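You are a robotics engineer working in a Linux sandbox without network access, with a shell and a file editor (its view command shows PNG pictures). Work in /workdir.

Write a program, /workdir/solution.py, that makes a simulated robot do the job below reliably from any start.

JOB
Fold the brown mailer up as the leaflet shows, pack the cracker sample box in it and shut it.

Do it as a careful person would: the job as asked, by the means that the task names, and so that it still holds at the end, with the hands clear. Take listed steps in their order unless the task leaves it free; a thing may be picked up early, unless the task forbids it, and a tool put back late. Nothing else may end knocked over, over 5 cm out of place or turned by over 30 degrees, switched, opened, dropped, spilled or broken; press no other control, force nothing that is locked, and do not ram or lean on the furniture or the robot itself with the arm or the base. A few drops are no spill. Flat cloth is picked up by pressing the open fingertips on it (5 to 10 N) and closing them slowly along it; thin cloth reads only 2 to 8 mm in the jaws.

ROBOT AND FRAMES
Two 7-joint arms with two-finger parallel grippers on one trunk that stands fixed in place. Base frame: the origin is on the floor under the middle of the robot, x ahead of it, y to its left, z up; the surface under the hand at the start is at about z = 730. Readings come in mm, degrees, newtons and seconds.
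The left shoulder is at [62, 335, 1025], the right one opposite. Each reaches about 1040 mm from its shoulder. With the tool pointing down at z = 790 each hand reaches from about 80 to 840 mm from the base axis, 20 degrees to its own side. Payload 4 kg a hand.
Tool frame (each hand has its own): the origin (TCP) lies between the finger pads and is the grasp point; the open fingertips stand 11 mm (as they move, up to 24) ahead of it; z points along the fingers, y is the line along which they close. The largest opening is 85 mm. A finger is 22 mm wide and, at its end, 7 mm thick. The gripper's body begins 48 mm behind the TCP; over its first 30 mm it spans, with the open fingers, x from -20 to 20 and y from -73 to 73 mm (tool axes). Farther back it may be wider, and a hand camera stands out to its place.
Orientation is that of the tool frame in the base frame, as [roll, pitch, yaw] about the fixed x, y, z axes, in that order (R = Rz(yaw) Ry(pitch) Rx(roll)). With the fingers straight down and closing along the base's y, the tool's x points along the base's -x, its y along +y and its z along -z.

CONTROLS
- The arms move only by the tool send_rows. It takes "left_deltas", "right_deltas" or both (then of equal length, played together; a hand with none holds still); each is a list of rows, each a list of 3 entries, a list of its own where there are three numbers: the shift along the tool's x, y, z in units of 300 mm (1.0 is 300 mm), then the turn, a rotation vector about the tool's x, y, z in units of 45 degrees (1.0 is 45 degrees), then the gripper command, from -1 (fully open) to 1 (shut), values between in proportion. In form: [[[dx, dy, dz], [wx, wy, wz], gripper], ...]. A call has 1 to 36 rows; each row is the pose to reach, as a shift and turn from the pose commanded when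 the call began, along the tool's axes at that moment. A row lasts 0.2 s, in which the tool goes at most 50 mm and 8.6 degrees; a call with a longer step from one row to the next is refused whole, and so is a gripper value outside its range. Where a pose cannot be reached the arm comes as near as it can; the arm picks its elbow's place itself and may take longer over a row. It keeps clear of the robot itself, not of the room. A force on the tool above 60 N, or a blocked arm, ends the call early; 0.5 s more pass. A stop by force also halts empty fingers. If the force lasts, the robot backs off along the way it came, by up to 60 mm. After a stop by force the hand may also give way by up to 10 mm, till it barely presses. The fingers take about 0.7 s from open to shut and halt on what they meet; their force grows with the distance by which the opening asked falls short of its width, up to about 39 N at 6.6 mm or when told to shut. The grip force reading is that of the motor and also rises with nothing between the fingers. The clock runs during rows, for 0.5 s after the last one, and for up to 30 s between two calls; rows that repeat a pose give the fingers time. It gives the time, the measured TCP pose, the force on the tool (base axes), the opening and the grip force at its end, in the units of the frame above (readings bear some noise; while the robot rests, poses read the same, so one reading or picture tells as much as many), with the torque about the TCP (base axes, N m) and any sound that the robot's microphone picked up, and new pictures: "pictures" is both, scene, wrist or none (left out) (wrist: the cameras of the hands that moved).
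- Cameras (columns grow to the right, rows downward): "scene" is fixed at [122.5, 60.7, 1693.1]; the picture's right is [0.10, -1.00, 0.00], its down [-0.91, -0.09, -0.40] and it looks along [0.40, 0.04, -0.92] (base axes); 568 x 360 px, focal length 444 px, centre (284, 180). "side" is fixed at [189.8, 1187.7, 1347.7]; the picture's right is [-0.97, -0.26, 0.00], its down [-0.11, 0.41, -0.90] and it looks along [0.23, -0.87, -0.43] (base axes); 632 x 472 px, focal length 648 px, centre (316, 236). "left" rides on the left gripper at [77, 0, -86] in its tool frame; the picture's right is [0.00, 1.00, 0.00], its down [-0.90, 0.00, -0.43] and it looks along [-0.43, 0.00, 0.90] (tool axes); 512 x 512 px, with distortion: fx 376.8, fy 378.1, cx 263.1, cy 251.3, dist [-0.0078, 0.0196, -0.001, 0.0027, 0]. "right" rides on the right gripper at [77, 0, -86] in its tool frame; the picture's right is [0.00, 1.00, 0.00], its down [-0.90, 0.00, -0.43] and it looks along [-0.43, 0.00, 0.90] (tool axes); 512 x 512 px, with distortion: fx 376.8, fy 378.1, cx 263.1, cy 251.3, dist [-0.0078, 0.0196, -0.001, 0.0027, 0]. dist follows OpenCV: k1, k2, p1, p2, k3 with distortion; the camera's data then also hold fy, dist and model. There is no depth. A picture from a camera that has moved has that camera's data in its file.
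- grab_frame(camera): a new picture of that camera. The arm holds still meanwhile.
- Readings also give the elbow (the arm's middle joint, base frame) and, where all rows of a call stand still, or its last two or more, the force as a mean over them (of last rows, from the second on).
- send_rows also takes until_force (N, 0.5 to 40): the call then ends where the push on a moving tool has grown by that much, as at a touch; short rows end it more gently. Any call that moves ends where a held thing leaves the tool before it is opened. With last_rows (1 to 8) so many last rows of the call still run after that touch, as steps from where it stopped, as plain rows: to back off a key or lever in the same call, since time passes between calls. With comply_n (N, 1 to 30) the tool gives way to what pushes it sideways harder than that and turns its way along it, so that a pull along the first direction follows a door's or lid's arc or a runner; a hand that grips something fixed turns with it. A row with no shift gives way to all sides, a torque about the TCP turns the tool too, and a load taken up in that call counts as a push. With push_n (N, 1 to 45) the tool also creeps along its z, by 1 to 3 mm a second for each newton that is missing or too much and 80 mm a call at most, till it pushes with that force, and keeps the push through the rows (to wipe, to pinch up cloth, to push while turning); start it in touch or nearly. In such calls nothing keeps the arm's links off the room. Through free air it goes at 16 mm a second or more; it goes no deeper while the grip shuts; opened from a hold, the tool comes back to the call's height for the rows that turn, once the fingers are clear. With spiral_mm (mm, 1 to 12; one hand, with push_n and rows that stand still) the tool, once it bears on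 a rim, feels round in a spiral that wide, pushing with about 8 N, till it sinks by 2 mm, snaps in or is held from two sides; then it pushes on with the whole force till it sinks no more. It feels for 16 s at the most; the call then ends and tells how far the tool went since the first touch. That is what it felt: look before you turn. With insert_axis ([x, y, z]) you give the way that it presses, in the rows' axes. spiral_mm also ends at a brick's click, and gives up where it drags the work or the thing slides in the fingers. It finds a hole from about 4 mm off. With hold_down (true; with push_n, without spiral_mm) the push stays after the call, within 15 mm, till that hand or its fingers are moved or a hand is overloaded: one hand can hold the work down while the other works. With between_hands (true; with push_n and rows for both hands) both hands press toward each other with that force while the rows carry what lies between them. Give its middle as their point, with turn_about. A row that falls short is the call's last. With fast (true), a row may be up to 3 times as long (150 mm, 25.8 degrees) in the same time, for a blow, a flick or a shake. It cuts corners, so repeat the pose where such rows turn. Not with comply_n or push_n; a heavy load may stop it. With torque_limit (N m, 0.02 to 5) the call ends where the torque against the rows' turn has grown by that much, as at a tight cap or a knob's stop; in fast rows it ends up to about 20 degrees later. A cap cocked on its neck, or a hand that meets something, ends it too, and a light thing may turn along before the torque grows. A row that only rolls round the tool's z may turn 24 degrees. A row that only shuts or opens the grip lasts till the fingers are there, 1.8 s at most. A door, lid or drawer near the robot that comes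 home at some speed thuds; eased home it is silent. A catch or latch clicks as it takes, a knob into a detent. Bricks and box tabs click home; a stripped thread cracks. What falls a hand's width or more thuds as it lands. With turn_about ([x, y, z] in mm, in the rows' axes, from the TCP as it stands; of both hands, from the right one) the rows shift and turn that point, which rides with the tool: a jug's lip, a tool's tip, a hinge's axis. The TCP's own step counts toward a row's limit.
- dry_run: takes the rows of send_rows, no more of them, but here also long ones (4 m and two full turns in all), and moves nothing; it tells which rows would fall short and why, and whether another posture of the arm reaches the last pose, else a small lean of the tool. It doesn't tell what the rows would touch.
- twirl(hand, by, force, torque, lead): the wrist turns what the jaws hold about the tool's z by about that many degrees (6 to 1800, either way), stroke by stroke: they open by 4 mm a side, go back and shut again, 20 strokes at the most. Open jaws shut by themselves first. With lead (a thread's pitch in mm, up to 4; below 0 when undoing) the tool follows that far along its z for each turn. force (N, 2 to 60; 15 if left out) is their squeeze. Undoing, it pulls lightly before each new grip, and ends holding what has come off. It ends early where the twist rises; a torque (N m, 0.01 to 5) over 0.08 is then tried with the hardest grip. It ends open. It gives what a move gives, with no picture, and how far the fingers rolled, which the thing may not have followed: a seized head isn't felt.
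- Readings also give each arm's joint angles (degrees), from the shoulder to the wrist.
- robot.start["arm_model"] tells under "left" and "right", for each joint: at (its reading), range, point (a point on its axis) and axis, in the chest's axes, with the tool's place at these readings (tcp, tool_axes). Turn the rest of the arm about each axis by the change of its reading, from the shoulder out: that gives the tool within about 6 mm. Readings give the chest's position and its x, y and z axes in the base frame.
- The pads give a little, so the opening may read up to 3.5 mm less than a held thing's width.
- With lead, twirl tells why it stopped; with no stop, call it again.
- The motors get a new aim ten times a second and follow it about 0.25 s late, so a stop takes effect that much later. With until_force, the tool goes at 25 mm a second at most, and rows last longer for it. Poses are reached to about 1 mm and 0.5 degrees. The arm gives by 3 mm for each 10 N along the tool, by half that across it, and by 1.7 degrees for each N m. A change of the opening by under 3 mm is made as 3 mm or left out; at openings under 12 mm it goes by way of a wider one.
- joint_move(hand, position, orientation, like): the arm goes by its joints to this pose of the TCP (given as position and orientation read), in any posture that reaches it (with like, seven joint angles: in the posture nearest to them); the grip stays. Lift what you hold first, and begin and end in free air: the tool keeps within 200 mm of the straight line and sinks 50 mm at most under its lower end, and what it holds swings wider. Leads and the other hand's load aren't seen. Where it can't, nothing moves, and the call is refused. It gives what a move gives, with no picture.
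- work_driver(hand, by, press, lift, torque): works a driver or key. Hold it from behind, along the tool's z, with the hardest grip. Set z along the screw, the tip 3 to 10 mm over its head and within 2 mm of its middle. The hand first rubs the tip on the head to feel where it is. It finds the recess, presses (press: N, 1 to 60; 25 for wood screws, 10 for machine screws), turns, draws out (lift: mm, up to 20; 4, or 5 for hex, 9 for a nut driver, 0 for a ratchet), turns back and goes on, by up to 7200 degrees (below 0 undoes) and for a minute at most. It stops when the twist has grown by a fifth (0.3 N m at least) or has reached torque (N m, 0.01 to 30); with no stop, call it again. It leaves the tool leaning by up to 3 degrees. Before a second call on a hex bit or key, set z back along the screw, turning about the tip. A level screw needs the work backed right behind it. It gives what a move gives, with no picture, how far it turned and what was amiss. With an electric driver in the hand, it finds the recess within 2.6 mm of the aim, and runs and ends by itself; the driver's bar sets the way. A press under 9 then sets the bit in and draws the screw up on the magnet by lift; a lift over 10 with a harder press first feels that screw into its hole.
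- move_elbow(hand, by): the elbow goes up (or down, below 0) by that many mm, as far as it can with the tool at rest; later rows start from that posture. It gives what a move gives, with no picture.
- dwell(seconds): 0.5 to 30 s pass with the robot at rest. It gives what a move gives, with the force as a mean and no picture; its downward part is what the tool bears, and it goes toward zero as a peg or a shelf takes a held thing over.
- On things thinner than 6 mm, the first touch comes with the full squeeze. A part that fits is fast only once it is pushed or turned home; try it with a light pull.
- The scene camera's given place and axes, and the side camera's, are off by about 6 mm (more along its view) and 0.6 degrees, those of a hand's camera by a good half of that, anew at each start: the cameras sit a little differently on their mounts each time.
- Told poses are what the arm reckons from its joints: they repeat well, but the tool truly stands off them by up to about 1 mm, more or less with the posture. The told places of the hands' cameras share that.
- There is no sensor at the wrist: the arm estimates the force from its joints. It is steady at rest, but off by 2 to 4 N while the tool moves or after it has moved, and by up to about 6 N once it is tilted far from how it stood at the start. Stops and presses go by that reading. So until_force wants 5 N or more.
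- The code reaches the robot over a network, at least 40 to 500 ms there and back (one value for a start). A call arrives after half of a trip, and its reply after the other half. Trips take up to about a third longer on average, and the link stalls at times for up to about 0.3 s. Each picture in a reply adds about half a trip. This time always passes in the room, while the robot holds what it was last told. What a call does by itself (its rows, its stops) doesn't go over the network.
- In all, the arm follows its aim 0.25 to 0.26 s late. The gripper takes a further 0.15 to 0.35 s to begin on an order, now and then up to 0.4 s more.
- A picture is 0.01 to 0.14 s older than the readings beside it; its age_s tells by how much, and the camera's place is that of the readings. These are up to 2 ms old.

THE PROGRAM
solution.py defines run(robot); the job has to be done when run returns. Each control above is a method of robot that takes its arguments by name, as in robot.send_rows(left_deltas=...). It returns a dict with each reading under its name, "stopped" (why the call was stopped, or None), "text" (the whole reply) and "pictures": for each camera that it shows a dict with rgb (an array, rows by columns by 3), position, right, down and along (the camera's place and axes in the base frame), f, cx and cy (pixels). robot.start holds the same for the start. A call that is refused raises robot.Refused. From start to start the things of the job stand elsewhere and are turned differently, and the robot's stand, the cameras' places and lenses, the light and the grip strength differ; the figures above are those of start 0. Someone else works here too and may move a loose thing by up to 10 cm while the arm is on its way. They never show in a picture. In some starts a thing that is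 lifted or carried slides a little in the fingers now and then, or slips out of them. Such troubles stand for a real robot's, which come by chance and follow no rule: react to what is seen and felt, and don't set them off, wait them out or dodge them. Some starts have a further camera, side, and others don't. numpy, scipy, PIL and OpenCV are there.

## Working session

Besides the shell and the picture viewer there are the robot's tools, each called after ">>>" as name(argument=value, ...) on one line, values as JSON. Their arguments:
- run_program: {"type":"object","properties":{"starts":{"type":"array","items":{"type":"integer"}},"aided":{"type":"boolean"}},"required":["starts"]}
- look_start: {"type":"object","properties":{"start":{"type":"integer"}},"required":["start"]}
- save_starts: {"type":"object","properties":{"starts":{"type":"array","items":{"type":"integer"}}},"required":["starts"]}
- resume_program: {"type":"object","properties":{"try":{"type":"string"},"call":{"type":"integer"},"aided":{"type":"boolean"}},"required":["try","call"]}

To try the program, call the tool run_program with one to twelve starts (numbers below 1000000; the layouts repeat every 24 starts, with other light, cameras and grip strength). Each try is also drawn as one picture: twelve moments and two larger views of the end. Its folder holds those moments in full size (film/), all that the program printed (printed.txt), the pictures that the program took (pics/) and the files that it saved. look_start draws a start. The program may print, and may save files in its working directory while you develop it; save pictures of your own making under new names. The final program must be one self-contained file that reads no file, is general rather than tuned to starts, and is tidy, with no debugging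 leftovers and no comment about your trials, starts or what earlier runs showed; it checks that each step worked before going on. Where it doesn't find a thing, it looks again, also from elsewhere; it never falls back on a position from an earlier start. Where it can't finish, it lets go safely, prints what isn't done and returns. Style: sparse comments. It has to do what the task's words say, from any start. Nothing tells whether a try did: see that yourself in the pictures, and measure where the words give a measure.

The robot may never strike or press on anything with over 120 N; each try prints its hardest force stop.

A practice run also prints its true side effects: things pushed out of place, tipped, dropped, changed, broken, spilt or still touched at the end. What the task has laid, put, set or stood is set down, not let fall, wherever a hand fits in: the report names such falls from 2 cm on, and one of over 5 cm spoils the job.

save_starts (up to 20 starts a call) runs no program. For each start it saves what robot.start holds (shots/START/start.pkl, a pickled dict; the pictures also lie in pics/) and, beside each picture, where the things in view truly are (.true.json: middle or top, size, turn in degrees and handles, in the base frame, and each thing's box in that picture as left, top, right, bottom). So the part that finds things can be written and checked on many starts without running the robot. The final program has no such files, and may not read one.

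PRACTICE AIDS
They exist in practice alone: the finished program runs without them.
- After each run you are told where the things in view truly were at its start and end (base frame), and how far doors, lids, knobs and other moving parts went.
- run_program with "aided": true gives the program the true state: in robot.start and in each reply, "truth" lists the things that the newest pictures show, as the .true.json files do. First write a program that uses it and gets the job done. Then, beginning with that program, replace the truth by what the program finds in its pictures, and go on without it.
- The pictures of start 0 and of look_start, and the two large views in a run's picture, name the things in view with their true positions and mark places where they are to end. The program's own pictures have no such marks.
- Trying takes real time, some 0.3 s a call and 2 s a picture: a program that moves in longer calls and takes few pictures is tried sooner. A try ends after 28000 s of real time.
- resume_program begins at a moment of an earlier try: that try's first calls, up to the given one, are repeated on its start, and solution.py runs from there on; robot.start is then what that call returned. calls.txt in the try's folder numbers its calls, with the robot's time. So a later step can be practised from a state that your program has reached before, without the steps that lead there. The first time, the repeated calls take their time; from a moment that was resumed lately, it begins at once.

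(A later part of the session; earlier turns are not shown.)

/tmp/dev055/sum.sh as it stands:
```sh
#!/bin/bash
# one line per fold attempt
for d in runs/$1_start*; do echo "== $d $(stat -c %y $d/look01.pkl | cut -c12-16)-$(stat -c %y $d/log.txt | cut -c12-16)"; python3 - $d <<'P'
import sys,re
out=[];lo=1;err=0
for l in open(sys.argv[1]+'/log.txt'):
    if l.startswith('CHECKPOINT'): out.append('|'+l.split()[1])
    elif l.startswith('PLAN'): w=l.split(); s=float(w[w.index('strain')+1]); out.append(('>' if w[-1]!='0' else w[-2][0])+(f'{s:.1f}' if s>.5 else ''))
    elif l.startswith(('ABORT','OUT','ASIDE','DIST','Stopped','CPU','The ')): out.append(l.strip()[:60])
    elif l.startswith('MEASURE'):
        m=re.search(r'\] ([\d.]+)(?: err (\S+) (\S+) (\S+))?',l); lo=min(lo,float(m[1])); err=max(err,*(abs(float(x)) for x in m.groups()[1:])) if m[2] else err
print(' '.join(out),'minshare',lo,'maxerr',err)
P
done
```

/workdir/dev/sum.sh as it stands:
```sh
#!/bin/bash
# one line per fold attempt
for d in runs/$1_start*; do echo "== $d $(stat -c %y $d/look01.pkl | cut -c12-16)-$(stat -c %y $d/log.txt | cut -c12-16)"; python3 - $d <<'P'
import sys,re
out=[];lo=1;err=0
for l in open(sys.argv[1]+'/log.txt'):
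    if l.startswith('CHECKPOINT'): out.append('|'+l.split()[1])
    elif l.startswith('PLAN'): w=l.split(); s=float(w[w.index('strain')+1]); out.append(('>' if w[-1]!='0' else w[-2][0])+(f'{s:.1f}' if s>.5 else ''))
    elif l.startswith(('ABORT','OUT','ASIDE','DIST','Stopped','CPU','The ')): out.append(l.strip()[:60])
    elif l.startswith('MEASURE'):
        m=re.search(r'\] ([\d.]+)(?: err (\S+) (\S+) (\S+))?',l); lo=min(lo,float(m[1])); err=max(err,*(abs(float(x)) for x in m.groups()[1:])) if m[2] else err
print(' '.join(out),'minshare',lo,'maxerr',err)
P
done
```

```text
truly, at the end (base frame, mm): brown mailer middle [490.0, -58.0, 731.0], turned 50.0 degrees; cracker sample box middle [503.0, -47.0, 747.0], turned -129.0 degrees; brown mailer inside top [487.0, -56.0, 733.0], turned 50.0 degrees; brown mailer left wall top middle [429.0, -131.0, 785.0], turned to 78.6 degrees (shut 90.0, open 0.0); brown mailer left front ear middle [456.0, -154.0, 757.0], turned to 89.5 degrees (shut 90.0, open 0.0); brown mailer left lid wing middle [436.0, -125.0, 763.0], turned to 92.6 degrees (shut 90.0, open 0.0); brown mailer left inner wall middle [431.0, -128.0, 760.0], turned to 100.5 degrees (shut 90.0, open 0.0); brown mailer left outer wall middle [427.0, -134.0, 758.0], turned to 89.6 degrees (shut 90.0, open 0.0); brown mailer right wall top middle [552.0, 14.0, 785.0], turned to 80.6 degrees (shut 90.0, open 0.0); brown mailer lid middle [490.0, -58.0, 782.0], turned to 90.8 degrees (shut 90.0, open 0.0); brown mailer left back ear middle [403.0, -109.0, 756.0], turned to 89.6 degrees (shut 90.0, open 0.0); brown mailer right back ear middle [526.0, 36.0, 756.0], turned to 89.6 degrees (shut 90.0, open 0.0); brown mailer front wall middle [538.0, -98.0, 758.0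], turned to 89.0 degrees (shut 90.0, open 0.0); brown mailer tuck flap middle [535.0, -96.0, 757.0], turned to 88.8 degrees (shut 90.0, open 0.0); brown mailer right lid wing middle [546.0, 6.0, 763.0], turned to 94.3 degrees (shut 90.0, open 0.0); brown mailer right inner wall middle [549.0, 12.0, 760.0], turned to 98.5 degrees (shut 90.0, open 0.0)
truly, parts that move: brown mailer front wall turns from 90 (shut) to 0 (open) degrees: 0 at the start, 0 to 152 on the way, 89 at the end; brown mailer right lid wing turns from 90 (shut) to 0 (open) degrees: 0 at the start, -0.3 to 163.3 on the way, 94.3 at the end; brown mailer left front ear turns from 90 (shut) to 0 (open) degrees: -0 at the start, -49.1 to 151.6 on the way, 89.5 at the end; brown mailer right back ear turns from 90 (shut) to 0 (open) degrees: 0 at the start, -51.6 to 145.3 on the way, 89.6 at the end; brown mailer right front ear turns from 90 (shut) to 0 (open) degrees: -0 at the start, -49.1 to 149.3 on the way, 89.5 at the end; brown mailer tuck flap turns from 90 (shut) to 0 (open) degrees: -0 at the start, -7.4 to 142.9 on the way, 88.8 at the end; brown mailer left outer wall turns from 90 (shut) to 0 (open) degrees: 0 at the start, 0 to 90.6 on the way, 89.6 at the end; brown mailer lid turns from 90 (shut) to 0 (open) degrees: -0 at the start, -64.2 to 90.8 on the way, 90.8 at the end

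start 1374: the program ran to its end; ended at 983 s after 449 calls; force stops 0; side effects: none; picture: runs/062_start1374/film.png
truly, at the start (base frame, mm): brown mailer middle [328.0, 171.0, 731.0], turned -97.0 degrees; cracker sample box middle [387.0, -169.0, 744.0], turned 165.0 degrees; brown mailer inside top [332.0, 170.0, 733.0], turned -97.0 degrees; brown mailer left lid wing middle [515.0, 256.0, 731.0], turned to 0.0 degrees (shut 90.0, open 0.0); brown mailer left back ear middle [428.0, 282.0, 731.0], turned to 0.0 degrees (shut 90.0, open 0.0); brown mailer left inner wall middle [349.0, 354.0, 731.0], turned to 0.0 degrees (shut 90.0, open 0.0); brown mailer left wall top middle [345.0, 324.0, 731.0], turned to 0.0 degrees (shut 90.0, open 0.0); brown mailer left outer wall middle [342.0, 295.0, 731.0], turned to 0.0 degrees (shut 90.0, open 0.0); brown mailer right inner wall middle [307.0, -12.0, 731.0], turned to 0.0 degrees (shut 90.0, open 0.0); brown mailer right back ear middle [400.0, 39.0, 731.0], turned to 0.0 degrees (shut 90.0, open 0.0); brown mailer right wall top middle [310.0, 17.0, 731.0], turned to 0.0 degrees (shut 90.0, open 0.0); brown mailer right outer wall middle [313.0, 46.0, 731.0], turned to 0.0 degrees (shut 90.0, open 0.0); brown mailer lid middle [501.0, 151.0, 731.0], turned to -0.0 degrees (shut 90.0, open 0.0); brown mailer back wall middle [415.0, 160.0, 731.0], turned to -0.0 degrees (shut 90.0, open 0.0); brown mailer right lid wing middle [491.0, 45.0, 731.0], turned to 0.0 degrees (shut 90.0, open 0.0); brown mailer tuck flap middle [583.0, 141.0, 731.0], turned to -0.0 degrees (shut 90.0, open 0.0)
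truly, at the end (base frame, mm): brown mailer middle [491.0, -61.0, 731.0], turned 50.0 degrees; cracker sample box middle [484.0, -72.0, 747.0], turned 51.0 degrees; brown mailer inside top [488.0, -58.0, 733.0], turned 50.0 degrees; brown mailer left wall top middle [429.0, -133.0, 785.0], turned to 78.6 degrees (shut 90.0, open 0.0); brown mailer left front ear middle [456.0, -156.0, 757.0], turned to 89.5 degrees (shut 90.0, open 0.0); brown mailer left lid wing middle [436.0, -127.0, 763.0], turned to 94.3 degrees (shut 90.0, open 0.0); brown mailer left inner wall middle [432.0, -131.0, 760.0], turned to 100.5 degrees (shut 90.0, open 0.0); brown mailer left outer wall middle [427.0, -136.0, 758.0], turned to 89.6 degrees (shut 90.0, open 0.0); brown mailer right wall top middle [552.0, 12.0, 785.0], turned to 79.3 degrees (shut 90.0, open 0.0); brown mailer lid middle [490.0, -60.0, 782.0], turned to 90.8 degrees (shut 90.0, open 0.0); brown mailer left back ear middle [404.0, -112.0, 756.0], turned to 89.6 degrees (shut 90.0, open 0.0); brown mailer right back ear middle [526.0, 34.0, 756.0], turned to 89.6 degrees (shut 90.0, open 0.0); brown mailer front wall middle [538.0, -100.0, 758.0], turned to 89.0 degrees (shut 90.0, open 0.0); brown mailer tuck flap middle [536.0, -98.0, 757.0], turned to 88.8 degrees (shut 90.0, open 0.0); brown mailer right lid wing middle [546.0, 4.0, 763.0], turned to 95.8 degrees (shut 90.0, open 0.0); brown mailer right inner wall middle [549.0, 10.0, 760.0], turned to 99.7 degrees (shut 90.0, open 0.0)
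truly, parts that move: brown mailer left lid wing turns from 90 (shut) to 0 (open) degrees: 0 at the start, -1.4 to 163.1 on the way, 94.3 at the end; brown mailer left back ear turns from 90 (shut) to 0 (open) degrees: 0 at the start, -68.8 to 161.4 on the way, 89.6 at the end; brown mailer left inner wall turns from 90 (shut) to 0 (open) degrees: 0 at the start, 0 to 140.7 on the way, 100.5 at the end; brown mailer left wall top turns from 90 (shut) to 0 (open) degrees: 0 at the start, 0 to 80.3 on the way, 78.6 at the end; brown mailer left outer wall turns from 90 (shut) to 0 (open) degrees: 0 at the start, 0 to 90.6 on the way, 89.6 at the end; brown mailer right inner wall turns from 90 (shut) to 0 (open) degrees: 0 at the start, 0 to 136.2 on the way, 99.7 at the end; brown mailer right back ear turns from 90 (shut) to 0 (open) degrees: 0 at the start, -68.8 to 146.9 on the way, 89.6 at the end; brown mailer right wall top turns from 90 (shut) to 0 (open) degrees: 0 at the start, 0 to 81.1 on the way, 79.3 at the end

start 1409: the program ran to its end; ended at 925 s after 429 calls; force stops 0; side effects: none; picture: runs/062_start1409/film.png
truly, at the start (base frame, mm): brown mailer middle [370.0, 137.0, 731.0], turned -132.0 degrees; cracker sample box middle [349.0, -134.0, 744.0], turned 156.0 degrees; brown mailer inside top [373.0, 135.0, 733.0], turned -132.0 degrees; brown mailer left inner wall middle [494.0, 273.0, 731.0], turned to 0.0 degrees (shut 90.0, open 0.0); brown mailer left wall top middle [474.0, 252.0, 731.0], turned to 0.0 degrees (shut 90.0, open 0.0); brown mailer tuck flap middle [560.0, -36.0, 731.0], turned to -0.0 degrees (shut 90.0, open 0.0); brown mailer right lid wing middle [429.0, -60.0, 731.0], turned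 to 0.0 degrees (shut 90.0, open 0.0); brown mailer left outer wall middle [454.0, 230.0, 731.0], turned to 0.0 degrees (shut 90.0, open 0.0); brown mailer left front ear middle [388.0, 286.0, 731.0], turned to -0.0 degrees (shut 90.0, open 0.0); brown mailer lid middle [499.0, 20.0, 731.0], turned to -0.0 degrees (shut 90.0, open 0.0); brown mailer left back ear middle [516.0, 169.0, 731.0], turned to 0.0 degrees (shut 90.0, open 0.0); brown mailer right back ear middle [352.0, -11.0, 731.0], turned to 0.0 degrees (shut 90.0, open 0.0); brown mailer back wall middle [435.0, 78.0, 731.0], turned to -0.0 degrees (shut 90.0, open 0.0); brown mailer left lid wing middle [572.0, 97.0, 731.0], turned to 0.0 degrees (shut 90.0, open 0.0); brown mailer front wall middle [305.0, 196.0, 731.0], turned to 0.0 degrees (shut 90.0, open 0.0); mailer leaflet middle [805.0, 163.0, 863.0], turned -99.0 degrees
truly, at the end (base frame, mm): brown mailer middle [491.0, 62.0, 731.0], turned 129.0 degrees; cracker sample box middle [482.0, 77.0, 747.0], turned -50.0 degrees; brown mailer inside top [488.0, 59.0, 733.0], turned 129.0 degrees; brown mailer right wall top middle [431.0, 136.0, 785.0], turned to 86.1 degrees (shut 90.0, open 0.0); brown mailer right front ear middle [458.0, 157.0, 757.0], turned to 89.5 degrees (shut 90.0, open 0.0); brown mailer right lid wing middle [438.0, 128.0, 763.0], turned to 96.9 degrees (shut 90.0, open 0.0); brown mailer right outer wall middle [429.0, 138.0, 758.0], turned to 89.5 degrees (shut 90.0, open 0.0); brown mailer right inner wall middle [433.0, 133.0, 759.0], turned to 93.1 degrees (shut 90.0, open 0.0); brown mailer left wall top middle [551.0, -12.0, 785.0], turned to 78.8 degrees (shut 90.0, open 0.0); brown mailer lid middle [491.0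, 61.0, 782.0], turned to 90.8 degrees (shut 90.0, open 0.0); brown mailer right back ear middle [405.0, 114.0, 756.0], turned to 89.5 degrees (shut 90.0, open 0.0); brown mailer left back ear middle [525.0, -33.0, 756.0], turned to 89.6 degrees (shut 90.0, open 0.0); brown mailer front wall middle [539.0, 101.0, 758.0], turned to 89.0 degrees (shut 90.0, open 0.0); brown mailer tuck flap middle [537.0, 99.0, 757.0], turned to 88.7 degrees (shut 90.0, open 0.0); brown mailer left lid wing middle [546.0, -4.0, 763.0], turned to 93.5 degrees (shut 90.0, open 0.0); brown mailer left inner wall middle [549.0, -9.0, 760.0], turned to 100.2 degrees (shut 90.0, open 0.0)
truly, parts that move: brown mailer left inner wall turns from 90 (shut) to 0 (open) degrees: 0 at the start, 0 to 140.3 on the way, 100.2 at the end; brown mailer left wall top turns from 90 (shut) to 0 (open) degrees: 0 at the start, 0 to 80.6 on the way, 78.8 at the end; brown mailer tuck flap turns from 90 (shut) to 0 (open) degrees: -0 at the start, -8.5 to 142.9 on the way, 88.7 at the end; brown mailer right lid wing turns from 90 (shut) to 0 (open) degrees: 0 at the start, -1.4 to 167.6 on the way, 96.9 at the end; brown mailer left outer wall turns from 90 (shut) to 0 (open) degrees: 0 at the start, 0 to 90.6 on the way, 89.6 at the end; brown mailer left front ear turns from 90 (shut) to 0 (open) degrees: -0 at the start, -70.3 to 151.5 on the way, 89.5 at the end; brown mailer lid turns from 90 (shut) to 0 (open) degrees: -0 at the start, -60.3 to 90.8 on the way, 90.8 at the end; brown mailer left back ear turns from 90 (shut) to 0 (open) degrees: 0 at the start, -46 to 145 on the way, 89.6 at the end

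start 1426: the program ran to its end; ended at 1013 s after 504 calls; force stops 0; side effects: none; picture: runs/062_start1426/film.png
truly, at the start (base frame, mm): brown mailer middle [485.0, 226.0, 731.0], turned -124.0 degrees; cracker sample box middle [457.0, -42.0, 744.0], turned 147.0 degrees; brown mailer inside top [488.0, 224.0, 733.0], turned -124.0 degrees; brown mailer left inner wall middle [588.0, 379.0, 731.0], turned to 0.0 degrees (shut 90.0, open 0.0); brown mailer left wall top middle [571.0, 354.0, 731.0], turned to 0.0 degrees (shut 90.0, open 0.0); brown mailer left front ear middle [481.0, 375.0, 731.0], turned to -0.0 degrees (shut 90.0, open 0.0); brown mailer right inner wall middle [382.0, 73.0, 731.0], turned to 0.0 degrees (shut 90.0, open 0.0); brown mailer right wall top middle [399.0, 97.0, 731.0], turned to 0.0 degrees (shut 90.0, open 0.0); brown mailer left outer wall middle [555.0, 330.0, 731.0], turned to 0.0 degrees (shut 90.0, open 0.0); brown mailer right outer wall middle [415.0, 122.0, 731.0], turned to 0.0 degrees (shut 90.0, open 0.0); brown mailer right back ear middle [489.0, 76.0, 731.0], turned to 0.0 degrees (shut 90.0, open 0.0); brown mailer right front ear middle [345.0, 173.0, 731.0], turned to -0.0 degrees (shut 90.0, open 0.0); brown mailer left back ear middle [625.0, 279.0, 731.0], turned to 0.0 degrees (shut 90.0, open 0.0); brown mailer right lid wing middle [572.0, 39.0, 731.0], turned to 0.0 degrees (shut 90.0, open 0.0); brown mailer front wall middle [412.0, 275.0, 731.0], turned to 0.0 degrees (shut 90.0, open 0.0); brown mailer back wall middle [558.0, 177.0, 731.0], turned to -0.0 degrees (shut 90.0, open 0.0)
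truly, at the end (base frame, mm): brown mailer middle [486.0, 65.0, 731.0], turned 129.0 degrees; cracker sample box middle [498.0, 53.0, 747.0], turned 128.0 degrees; brown mailer inside top [483.0, 62.0, 733.0], turned 129.0 degrees; brown mailer right wall top middle [426.0, 139.0, 785.0], turned to 78.6 degrees (shut 90.0, open 0.0); brown mailer right front ear middle [453.0, 161.0, 757.0], turned to 89.5 degrees (shut 90.0, open 0.0); brown mailer right lid wing middle [433.0, 132.0, 763.0], turned to 94.6 degrees (shut 90.0, open 0.0); brown mailer right inner wall middle [429.0, 136.0, 760.0], turned to 100.5 degrees (shut 90.0, open 0.0); brown mailer right outer wall middle [424.0, 141.0, 758.0], turned to 89.6 degrees (shut 90.0, open 0.0); brown mailer left wall top middle [546.0, -9.0, 785.0], turned to 78.6 degrees (shut 90.0, open 0.0); brown mailer lid middle [486.0, 65.0, 782.0], turned to 90.9 degrees (shut 90.0, open 0.0); brown mailer right back ear middle [400.0, 118.0, 756.0], turned to 89.6 degrees (shut 90.0, open 0.0); brown mailer left back ear middle [520.0, -30.0, 756.0], turned to 89.6 degrees (shut 90.0, open 0.0); brown mailer front wall middle [534.0, 104.0, 758.0], turned to 89.2 degrees (shut 90.0, open 0.0); brown mailer tuck flap middle [532.0, 102.0, 757.0], turned to 88.6 degrees (shut 90.0, open 0.0); brown mailer left lid wing middle [541.0, -2.0, 763.0], turned to 92.1 degrees (shut 90.0, open 0.0); brown mailer left inner wall middle [544.0, -6.0, 760.0], turned to 100.4 degrees (shut 90.0, open 0.0)
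truly, parts that move: brown mailer left inner wall turns from 90 (shut) to 0 (open) degrees: 0 at the start, 0 to 140.7 on the way, 100.4 at the end; brown mailer left wall top turns from 90 (shut) to 0 (open) degrees: 0 at the start, 0 to 80.3 on the way, 78.6 at the end; brown mailer left front ear turns from 90 (shut) to 0 (open) degrees: -0 at the start, -72.3 to 150 on the way, 89.5 at the end; brown mailer right inner wall turns from 90 (shut) to 0 (open) degrees: 0 at the start, 0 to 136.5 on the way, 100.5 at the end; brown mailer right wall top turns from 90 (shut) to 0 (open) degrees: 0 at the start, 0 to 80.4 on the way, 78.6 at the end; brown mailer left outer wall turns from 90 (shut) to 0 (open) degrees: 0 at the start, 0 to 90.6 on the way, 89.6 at the end; brown mailer right outer wall turns from 90 (shut) to 0 (open) degrees: 0 at the start, 0 to 90.6 on the way, 89.6 at the end; brown mailer right back ear turns from 90 (shut) to 0 (open) degrees: 0 at the start, -48.3 to 143.4 on the way, 89.6 at the end

start 1443: the program ran to its end; ended at 1005 s after 435 calls; force stops 0; side effects: none; picture: runs/062_start1443/film.png
truly, at the start (base frame, mm): brown mailer middle [573.0, 224.0, 731.0], turned 6.0 degrees; cracker sample box middle [415.0, 1.0, 744.0], turned -88.0 degrees; brown mailer inside top [572.0, 228.0, 733.0], turned 6.0 degrees; brown mailer lid middle [553.0, 397.0, 731.0], turned to -0.0 degrees (shut 90.0, open 0.0); brown mailer tuck flap middle [544.0, 479.0, 731.0], turned to 0.0 degrees (shut 90.0, open 0.0); brown mailer left lid wing middle [447.0, 387.0, 731.0], turned to 0.0 degrees (shut 90.0, open 0.0); brown mailer back wall middle [563.0, 311.0, 731.0], turned to -0.0 degrees (shut 90.0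, open 0.0); brown mailer right lid wing middle [658.0, 411.0, 731.0], turned to 0.0 degrees (shut 90.0, open 0.0); brown mailer left back ear middle [442.0, 296.0, 731.0], turned to 0.0 degrees (shut 90.0, open 0.0); brown mailer right back ear middle [684.0, 324.0, 731.0], turned to 0.0 degrees (shut 90.0, open 0.0); brown mailer left outer wall middle [448.0, 210.0, 731.0], turned to 0.0 degrees (shut 90.0, open 0.0); brown mailer left wall top middle [419.0, 206.0, 731.0], turned to 0.0 degrees (shut 90.0, open 0.0); brown mailer right outer wall middle [697.0, 238.0, 731.0], turned to 0.0 degrees (shut 90.0, open 0.0); brown mailer left inner wall middle [390.0, 203.0, 731.0], turned to 0.0 degrees (shut 90.0, open 0.0); brown mailer right wall top middle [726.0, 241.0, 731.0], turned to 0.0 degrees (shut 90.0, open 0.0); brown mailer left front ear middle [461.0, 124.0, 731.0], turned to -0.0 degrees (shut 90.0, open 0.0)
truly, at the end (base frame, mm): brown mailer middle [490.0, 62.0, 731.0], turned 130.0 degrees; cracker sample box middle [502.0, 48.0, 747.0], turned 131.0 degrees; brown mailer inside top [487.0, 60.0, 733.0], turned 130.0 degrees; brown mailer right wall top middle [428.0, 135.0, 785.0], turned to 80.2 degrees (shut 90.0, open 0.0); brown mailer right front ear middle [455.0, 157.0, 757.0], turned to 89.5 degrees (shut 90.0, open 0.0); brown mailer right lid wing middle [435.0, 129.0, 763.0], turned to 92.2 degrees (shut 90.0, open 0.0); brown mailer right inner wall middle [431.0, 132.0, 760.0], turned to 98.9 degrees (shut 90.0, open 0.0); brown mailer right outer wall middle [426.0, 137.0, 758.0], turned to 89.6 degrees (shut 90.0, open 0.0); brown mailer left wall top middle [551.0, -10.0, 785.0], turned to 78.8 degrees (shut 90.0, open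 0.0); brown mailer lid middle [489.0, 62.0, 782.0], turned to 90.9 degrees (shut 90.0, open 0.0); brown mailer right back ear middle [403.0, 113.0, 756.0], turned to 89.6 degrees (shut 90.0, open 0.0); brown mailer left back ear middle [525.0, -32.0, 756.0], turned to 89.6 degrees (shut 90.0, open 0.0); brown mailer front wall middle [537.0, 102.0, 758.0], turned to 89.1 degrees (shut 90.0, open 0.0); brown mailer tuck flap middle [535.0, 100.0, 757.0], turned to 88.7 degrees (shut 90.0, open 0.0); brown mailer left lid wing middle [546.0, -2.0, 763.0], turned to 94.5 degrees (shut 90.0, open 0.0); brown mailer left inner wall middle [549.0, -8.0, 760.0], turned to 100.3 degrees (shut 90.0, open 0.0)
truly, parts that move: brown mailer lid turns from 90 (shut) to 0 (open) degrees: -0 at the start, -62.8 to 90.9 on the way, 90.9 at the end; brown mailer tuck flap turns from 90 (shut) to 0 (open) degrees: 0 at the start, -8.3 to 142.9 on the way, 88.7 at the end; brown mailer left lid wing turns from 90 (shut) to 0 (open) degrees: 0 at the start, 0 to 163.9 on the way, 94.5 at the end; brown mailer back wall turns from 90 (shut) to 0 (open) degrees: -0 at the start, -0 to 153.6 on the way, 91.3 at the end; brown mailer right lid wing turns from 90 (shut) to 0 (open) degrees: 0 at the start, 0 to 162.1 on the way, 92.2 at the end; brown mailer left back ear turns from 90 (shut) to 0 (open) degrees: 0 at the start, -53.8 to 144 on the way, 89.6 at the end; brown mailer right back ear turns from 90 (shut) to 0 (open) degrees: 0 at the start, -53.8 to 146.7 on the way, 89.6 at the end; brown mailer left outer wall turns from 90 (shut) to 0 (open) degrees: 0 at the start, 0 to 90.6 on the way, 89.6 at the end
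```

```bash
cd /workdir && dev/sum.sh 062 2>&1 | cut -c1-220 | head -80
```

```text
== runs/062_start1264 05:35-05:51
|0 r |1 > l |2 l |3 > r |4 l |5 >0.6 r |6 l |7 The injection: [ 750. -150.  -42.] 715 r |8 r |9 l |10 > r |11 > r The cracker box is packed and the mailer is shut. CPU 41.224729919 315 MB minshare 0.72 maxerr 2.7
== runs/062_start1271 05:35-05:56
|0 > r |1 > l |2 > l |3 > r |4 > l |5 >0.9 ASIDE 0.46565942704274943 [ 650. -130.   49.] >0.5 r0.7 |6 > l |7 The injection: [760. -60.  25.] 752 > r |8 r |9 > l |10 l |11 > r The cracker box is packed and the mailer is s
== runs/062_start1293 05:35-05:54
|0 > l l |1 > l |2 > l |3 > r |4 > l |5 >0.6 ASIDE 0.2092064504846057 [ 490. -190.  141.] > r |6 l |7 The injection: [ 680. -130.  109.] 653 > r |8 r |9 > l |10 l |11 > l The cracker box is packed and the mailer is shut.
== runs/062_start1301 05:35-05:53
|0 r |1 > r |2 r |3 > r |4 l |5 > r |6 > l |7 The injection: [ 290. -180. -154.] 280 r |8 > r |9 > l |10 l |11 > l The cracker box is packed and the mailer is shut. CPU 39.469552899 269 MB minshare 0.83 maxerr 2.3
== runs/062_start1340 05:35-05:51
|0 > > >0.6 l |1 r |2 > r |3 > r |4 l |5 > r ABORT at 21 click False r ABORT at 12 click False r ABORT at 12 click False r ABORT at 12 click False r ABORT at 12 click False r ABORT at 12 click False Stopped: could not ro
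== runs/062_start1356 05:35-05:57
|0 > l |1 > l |2 > l |3 > r |4 > l |5 >1.9 ASIDE inf False r1.1 ASIDE 0.4456692323074674 [390. -50. 141.] > r |6 l |7 The injection: [ 570. -130. -130.] 549 l |8 > r |9 > l |10 l |11 > l The cracker box is packed and the
== runs/062_start1374 05:35-05:54
|0 > r |1 l |2 > l |3 > l |4 r |5 > r |6 > l |7 r |8 r |9 > l |10 l |11 > l The cracker box is packed and the mailer is shut. CPU 48.193584559 284 MB minshare 0.75 maxerr 2.3
== runs/062_start1409 05:35-05:53
|0 > l |1 r |2 r |3 > l |4 r |5 > r |6 l |7 r |8 > r |9 l |10 > r |11 > r The cracker box is packed and the mailer is shut. CPU 36.67885746 283 MB minshare 0.8 maxerr 4.0
== runs/062_start1426 05:35-05:55
|0 > > r |1 l |2 > l |3 > l |4 > r |5 >0.6 ASIDE 0.2712303879320914 [ 350.   30. -125.] > r |6 l |7 l |8 > r |9 > l |10 l |11 > r The cracker box is packed and the mailer is shut. CPU 52.290223455 260 MB minshare 0.83 ma
== runs/062_start1443 05:35-05:54
|0 > r |1 l |2 l |3 > l |4 > l |5 r |6 l |7 l DISTURBED l |8 > r |9 > l |10 l |11 > r The cracker box is packed and the mailer is shut. CPU 52.810968514 270 MB minshare 0.73 maxerr 1.4
```

```bash
cd /workdir && wc -l dev/{core,model,sight,fit,skills,plan,job}.py && cat dev/skills.py
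```

```text
  273 dev/core.py
   88 dev/model.py
   71 dev/sight.py
  165 dev/fit.py
  298 dev/skills.py
  252 dev/plan.py
  302 dev/job.py
 1449 total


# Each fold is a list of moves for a working and a holding hand, in the frame of the mailer's floor:
# x to its right, y toward the lid, z above the table. Its first three moves hover, come down and take hold.
# The creases spring back, so all are bent far past square.
WORK, HOLD = 0, 1
TAKING_HOLD = 2
GRASP_HEIGHT, GRASP_GAP = 25.0, 49.9
RIGHT = np.array([1.0, 0.0, 0.0])
Move = namedtuple('Move', 'role poses step wait expect')


def work(*poses, step=25, wait=0.0, expect=None):
    return Move(WORK, poses, step, wait, expect)


def hold(*poses, step=25, wait=0.0, expect=None):
    return Move(HOLD, poses, step, wait, expect)


def flipped(moves, *roles):
    """The same moves with these hands rolled by half a turn."""
    return [move._replace(poses=[pose._replace(R=pose.R * [-1, -1, 1]) for pose in move.poses]) if move.role in roles else move
            for move in moves]


def raised(pose, height, gap=None):
    return Pose(pose.p + height * UP, pose.R, gap or pose.gap)


def tool(back, camera):
    return np.column_stack([camera, np.cross(camera, back), -back])


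def lid_axes(mailer=None, rise=None):
    """Hinge of the lid, the way along it and its inward normal."""
    back = 90 if mailer is None else mailer['back']
    rise = 180 - back - mailer['lid'] if rise is None else rise
    return np.array([0, 61.4 + 52.7 * cos(back), 54]), np.array([0, -cos(rise), sin(rise)]), np.array([0, -sin(rise), -cos(rise)])


def floor_press(x, y, toward, lean, gap, force):
    return tip([x, y, CARD], attitude(toward, lean), gap, (11, 0), -force * UP)


def brim_press(s, force):
    """Both fingertips on top of a side wall, clear of the lid."""
    return tip([s * 98.4, 0, 55.6], attitude(90 - 90 * s, 20), 85, (-5, 0), -force * UP)


def held_down(press, moves):
    return [hold(raised(press, 72)), hold(raised(press, 9), step=35, expect='air'), hold(raised(press, 0), press, step=8),
            *moves, hold(raised(press, 8), raised(press, 72))]


def braced(press, toward, *moves):
    """A flat panel is lifted by friction on its edge; meanwhile the holding hand draws the card against that push."""
    return [hold(press._replace(force=press.force + 11 * heading(toward)), step=5), *moves, hold(press, step=5)]


def front_held(moves, s):
    def at(z, gap):
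        return tip([s * 38, -61.4, z], attitude(90 - 90 * s, 35), gap)

    return [hold(at(80, 30)), hold(at(34, 30), expect='air'), hold(at(34, 0), expect='card'),
            *moves, hold(at(34, 30)), hold(at(80, 30))]


def fold_front(mailer, effort):
    def before(y, z, lean=-3, force=None, x=0):
        return tip([x, y, z], attitude(-90, lean), 40, (-11, 0), force)

    def edge(angle, push, down=0):
        return before(-61.4 - 53 * cos(angle), 53 * sin(angle), force=push * np.array([0, cos(angle), -sin(angle)]) - down * UP)

    def face(angle, push=0):
        return before(-61.4 - 40 * cos(angle) - 1.3 * sin(angle), 1.3 + 40 * sin(angle) - 1.3 * cos(angle), lean,
                      push * np.array([0, sin(angle), cos(angle)]), -18 * cos(toward))

    push = 22 * effort
    for toward, roles in product((90, 0, 180), ((), (WORK,), (HOLD,), (WORK, HOLD))):
        moves, lean = [], 0 if toward == 90 and WORK not in roles else 28
        press = floor_press(0, 40, toward, 45, 30, 38)
        if mailer['front'] < 22:
            moves += [work(before(-125, 40), before(-124, 12)), work(before(-123, 5), before(-120, 0, force=-4 * UP), step=8),
                      work(edge(0, 11, 8), step=6),
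                      *braced(press, -90, *[work(edge(0, push - 2, 8), step=6, expect='touch')] * 2,
                              work(*[edge(a, push if a < 35 else 16) for a in (4, 8, 14, 20, 26, 32, 40, 48, 56, 64, 70)], step=7))]
        moves += [work(before(-125, 50), before(-122, 11, lean)),
                  work(before(-105, 13, lean), *[face(a, 8) for a in (50, 70, 90, 110, 130)], face(142, 16), face(153, 22), step=12, wait=4),
                  work(face(130), face(100), face(60), before(-105, 75, lean))]
        yield flipped(held_down(press, moves), *roles)


def lift_lid(mailer, effort):
    def edge(curl, push, down=0):
        angles, lengths = curl * np.array([0.25, 1.25, 1.35]), np.array([52.7, 120, 48])
        return tip([0, 61.4 + lengths @ cos(angles), lengths @ sin(angles)], R, 40, lead,
                   -push * np.array([0, cos(angles[2]), sin(angles[2])]) - down * UP)

    R, lead, push, press = attitude(90, -3), (-11, 0), 16 * effort, floor_press(0, -25, -90, 15, 85, 32 * effort)
    moves = [work(tip([0, 292, 40], R, 40, lead)),
             work(tip([0, 290, 5], R, 40, lead), tip([0, 287, 0], R, 40, lead, -4 * UP), step=10),
             work(edge(0, push, 8), edge(0, push, 8), *[edge(a, push) for a in (1.5, 3, 6, 10)], step=8),
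             work(*[edge(a, 12) for a in (20, 30, 40, 48)], step=20, wait=1),
             work(tip([0, 250, 175], R, 40, lead), step=45)]
    for roles in ((), (WORK,), (HOLD,)):
        yield flipped(held_down(press, moves), *roles)


def fold_back(mailer, effort):
    def fork(out, rise, gap, lean=52, hinge=114.1, pull=0):
        way = np.array([0, cos(rise), sin(rise)])
        return tip([0, hinge, 1.3] + out * way, attitude(camera, lean, 90), gap, force=pull * way)

    def under(y, z, force=None):
        return tip([0, y, z], attitude(camera, 38, 90), 0, (0, 10 * cos(camera)), force)

    def face(angle, push):
        return under(61.4 + 38 * cos(angle) + 1.3 * sin(angle), 1.3 + 38 * sin(angle) - 1.3 * cos(angle), push * np.array([0, -sin(angle), cos(angle)]))

    for camera in (0, 180):
        moves = []
        if mailer['back'] < 25:
            moves += [work(fork(205, 30, 85), fork(148, 27, 85)),
                      work(fork(140, 30, 40), fork(134, 32, 0), step=5, wait=1, expect='card'),
                      work(*[fork(186.7, a, 0, max(87 - a, -3), 61.4, 7) for a in range(35, 96, 10)], step=20, wait=1),
                      work(*[fork(186.7, a, 0, 87 - a, 61.4) for a in (85, 75, 65, 58)], step=35),
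                      work(fork(186.7, 58, 0, 29, 61.4)._replace(gap=50)),
                      work(fork(240, 56, 50, 34, 61.4), fork(260, 40, 0, 38, 61.4), step=45)]
        moves += [work(under(260, 80), under(230, 28), under(130, 28), step=45),
                  work(*[face(a, np.interp(a, [90, 110, 140, 153], [4, 10, 17, 26])) for a in (50, 70, 90, 110, 125, 140, 153)], step=9, wait=5),
                  work(face(110, 0), face(80, 0), under(160, 40), under(260, 60))]
        yield held_down(floor_press(0, -25, -90, 15, 85, 32 * effort), moves)


def fold_ears(mailer, effort, s):
    def behind(angle, end, z=20):
        return tip([s * (95 + 35 * cos(angle) + 15 * sin(angle)), end * (65 - 35 * sin(angle) + 15 * cos(angle)), z], R)

    out = 90 - 90 * s
    R, moves = attitude(out, 25, out - 30 * s), []
    for end, name in ((-1, 'front'), (1, 'back')):
        angle = mailer[f'{SIDES[s]} {name} ear']
        if angle < 50:
            moves += [work(tip([s * 185, end * 115, 75 if not moves else 20], R), tip([s * 185, end * 115, 20], R), tip([s * 128, end * 112, 20], R), step=40)]
        else:
            moves += [work(tip([s * 165, end * 60, 75 if not moves else 20], R), tip([s * 165, end * 60, 20], R), step=40)]
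        moves += [work(*[behind(a, end) for a in (-20, 10, 40, 70, 95, 120, 135, 153) if a > min(angle, 80) - 45], step=18, wait=3),
                  work(behind(120, end), behind(90, end), behind(60, end), tip([s * 185, end * 20, 20], R), step=45)]
    moves += [work(tip([s * 185, 20, 75], R), step=45)]
    for roles in ((), (WORK,), (HOLD,)):
        yield flipped(held_down(floor_press(-s * 20, 0, 180 - out, 25, 30, 25), moves), *roles)


def fold_side(mailer, effort, s):
    def leant(outward, forward=0):
        return spin([0, s, 0], outward) @ attitude(90, forward, -90)

    def ear(end, wall, gap):
        return tip([s * 95, end * (61.4 + 24 * cos(wall) - 32 * sin(wall)), 1.3 + 24 * sin(wall) + 32 * cos(wall)],
                   leant(0, 10 + end * (wall - 78)), gap)

    def outside(x, z, force=None):
        return tip([s * x, 0, z], leant(5), 45, (0, s * 22.5), force)

    def edge(angle, push, down=0):
        return outside(151.3 + 58.2 * cos(angle), 58.2 * sin(angle), -push * np.array([s * cos(angle), 0, sin(angle)]) - down * UP)

    def near(x, z, gap, forward=0):
        return tip([s * x, 25, z], leant(40, forward), gap, (-11, -s * gap / 2))

    def far(z, gap, outward, forward):
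        return tip([s * 100, 25, z], leant(outward, forward), gap, (-11, s * gap / 2))

    def astride(z, gap, down=0):
        return tip([s * 95, 25, z], leant(0, 52), gap, (-11, 0), -down * UP)

    side, push, moves = SIDES[s], 21 * effort, []
    presses = [astride(11, 8, force) for force in (10, 20, 25, 30, 35, 40, 45)]
    if mailer.frame.local(mailer.corners(f'{side} inner'))[:, 2].max() < 22:
        # The ear of a sagging wall stands too high to roll over, so that wall is first drawn upright by it.
        for end, wall in (-1, mailer['front']), (1, mailer['back']):
            if wall < 78:
                moves += [work(raised(ear(end, wall, 44), 45), ear(end, wall, 44)), work(ear(end, wall, 0), wait=0.4),
                          work(*[ear(end, a, 0) for a in np.linspace(wall, 92, 6)], wait=1),
                          work(raised(ear(end, 92, 0), 0, 30), wait=0.4), work(raised(ear(end, 92, 0), 50, 30), outside(180, 70))]
        moves += [work(outside(222, 40)),
                  work(outside(219, 5), outside(216, 0, -4 * UP), step=10),
                  work(edge(0, push, 8), edge(0, push, 8), *[edge(a, push) for a in (4, 8, 14, 22, 30, 40, 50, 60, 70)], step=8, wait=1),
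                  work(outside(228, 45), near(226, 16, 0), step=45)]
    moves += [work(near(226, 16, 0), near(192, 16, 0), near(178, 52, 0), near(152, 74, 0), near(130, 80, 0), step=15),
              work(near(112, 65, 44), near(98, 65, 44, 5), near(86, 65, 44, 10), step=10),
              work(near(74, 62, 44, 15), near(66, 59, 44, 20), step=10)]
    moves += [work(far(*shape), step=5, wait=0.2) for shape in ((33, 44, 27, 35), (34, 40, 14, 45), (34, 33, 0, 52), (26, 24, 0, 52), (18, 15, 0, 52))]
    moves += [work(astride(17, 8), wait=1, expect='touch'),
              work(*presses[:-1], astride(19, 8)._replace(gap=14), astride(17, 8), *presses, wait=0.6, expect='click'),
              work(astride(14, 8)), work(astride(14, 8)._replace(gap=30)), work(astride(80, 30))]
    yield held_down(floor_press(-s * 12, 0, 90 + 90 * s, 25, 30, 36 * effort), moves)
    yield flipped(held_down(floor_press(0, 0, 90 + 90 * s, 42, 30, 36 * effort), moves), HOLD)


def fold_wing(mailer, effort, s):
    def pinch(angle, gap, back=0):
        out = s * RIGHT * cos(angle) + inward * sin(angle)
        away = cos(50) * up + sin(50) * out
        return tip(hinge + 87 * s * RIGHT + 84 * up + 32 * out + back * away, tool(away, sin(50) * up - cos(50) * out), gap)

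    def fork(x, gap, behind=3):
        return tip(hinge + x * s * RIGHT + 76 * up + (gap / 2 - behind) * inward,
                   tool(cos(70) * up + sin(70) * s * RIGHT, sin(70) * up - cos(70) * s * RIGHT), gap)

    (hinge, up, inward), start, moves = lid_axes(mailer), mailer[f'{SIDES[s]} wing'], []
    if start < 50:
        moves += [work(pinch(start, 60, 45), pinch(start, 60)), work(pinch(start, 0), wait=0.6, expect='card'),
                  work(*[pinch(a, 0) for a in np.linspace(start, 108, 15)], wait=2),
                  work(*[pinch(a, 0) for a in np.linspace(100, 62, 6)]),
                  work(pinch(62, 0)._replace(gap=30)), work(pinch(62, 30, 60), fork(165, 30, 12))]
    moves += [work(fork(150, 30, 12), fork(110, 30, 10), fork(98, 40, 9), fork(88, 44, 8), fork(78, 42, 7), step=10),
              work(fork(72, 36), fork(64, 28), step=8), work(fork(61, 18, 2), fork(60, 11, 1.3), step=4, wait=4),
              work(fork(66, 30), fork(80, 44), fork(110, 44), fork(150, 44), step=10)]
    for roles in ((), (HOLD,)):
        yield flipped(front_held(moves, -s), *roles)


def fold_tuck(mailer, effort):
    def pinch(angle, gap, back=0):
        out = up * cos(angle) + inward * sin(angle)
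        return tip(hinge + 40 * s * RIGHT + 120 * up + (28 + back) * out,
                   tool(cos(50) * out + sin(50) * s * RIGHT, sin(50) * out - cos(50) * s * RIGHT), gap)

    (hinge, up, inward), start = lid_axes(mailer), mailer['tuck']
    for s in SIDES:
        moves = [work(pinch(start, 60, 45), pinch(start, 60)), work(pinch(start, 0), wait=0.6, expect='card'),
                 work(*[pinch(a, 0) for a in np.linspace(start, 100, 14)], wait=3),
                 work(*[pinch(a, 0) for a in np.linspace(92, 60, 5)]),
                 work(pinch(60, 0)._replace(gap=30)), work(pinch(60, 30, 50))]
        for roles in ((), (HOLD,)):
            yield flipped(front_held(moves, -s), *roles)


def shut_lid(mailer, effort):
    def behind(y, z):
        return tip([0, y, z], attitude(90 + 90 * s), 85, (0, -s * 49))

    def lid(rise, along=79, lean=None, push=0):
        (hinge, up, inward), lean = lid_axes(rise=rise), rise + 7 if lean is None else lean
        return tip(hinge + along * up - 1.3 * inward, attitude(90 + 90 * s, lean, 90), 85, (0, -s * (49 if rise > lean else 42.5)), push * inward)

    def before(x, y, z, camera=-90):
        return tip([s * x, y, z], attitude(camera, 30), 50, (-11, 0))

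    def tuck(rise, angle, along=34):
        hinge, up, inward = lid_axes(rise=rise)
        out, normal = up * cos(angle) + inward * sin(angle), inward * cos(angle) - up * sin(angle)
        return before(0, *(hinge + 120 * up + along * out - 1.3 * normal)[1:])._replace(force=np.interp(angle, [55, 100], [0, 18 * effort]) * normal)

    for s in SIDES:
        lowering = [work(behind(185, 130)), work(behind(120, 135), lid(100, 98, 0), lid(85, 95, 0), step=20),
                    work(lid(70, 90, 10), lid(60, 85, 20), lid(50, 80, 30), lid(45, 78, 35), lid(36, 76, 42, 3), lid(27, 78, push=4), step=10, wait=2)]
        yield [*held_down(brim_press(s, 22), lowering),
               hold(before(130, -100, 135, 45 * s - 90), before(0, -100, 135), step=45),
               hold(*[tuck(27, angle) for angle in (30, 50, 65, 80, 95, 108, 118)], step=7, wait=0.4),
               work(lid(22, push=6), step=4), hold(tuck(22, 116, 33), step=5),
               work(lid(18, push=7), step=4), hold(tuck(18, 106, 25), step=5),
               work(lid(15, push=7), step=4), hold(before(0, -75, 72), before(0, -120, 90), step=15),
               work(*[lid(rise, 80, push=3) for rise in (8, 3, 0, -2, -4)], step=4, wait=3), work(raised(lid(-4, 80), 60), step=15)]


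def lay_in(mailer, effort):
    for camera in (0, 180):
        yield set_down(Pose(np.array([0, 0, GRASP_HEIGHT + CARD]), attitude(camera), GRASP_GAP), 66)


def pick_up(pose, gap):
    return [work(raised(pose, 70, gap)), work(raised(pose, 0, gap), expect='air'), work(pose, wait=0.2, expect='crackers')]


def set_down(pose, height):
    return [work(raised(pose, height), expect='crackers'), work(pose, step=10, expect='ground'),
            work(raised(pose, 0, 64)), work(raised(pose, 70, 64))]


def handles(mailer):
    """Where to take the mailer to slide it: by the front wall while that stands free, else by pressing on a side wall."""
    if mailer['front'] < 60:
        return [tip([s * 125, 0, CARD], attitude(camera), 85, force=-12 * UP) for s in SIDES for camera in (0, 180)]
    if mailer['back'] + mailer['lid'] > 75:
        return [brim_press(s, 12) for s in SIDES]
    return [tip([0, -61.4, 16], attitude(camera)) for camera in (0, 180)]


def slide(mailer, handle, spots):
    leaning = 0 if mailer['right outer'] > 60 else 70 * abs(cos(mailer['front']))
    run, gap = [Frame(*spot).carry(handle) for spot in spots], handle.gap or 32 + leaning
    return [work(raised(run[0], 62, gap)), work(raised(run[0], 5, gap), expect='air'),
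            work(run[0], step=3, wait=0.4, expect=None if handle.gap else 'card'),
            work(*run, step=20, wait=0.4), work(raised(run[-1], 0, gap), wait=0.4), work(raised(run[-1], 62, gap))]
```

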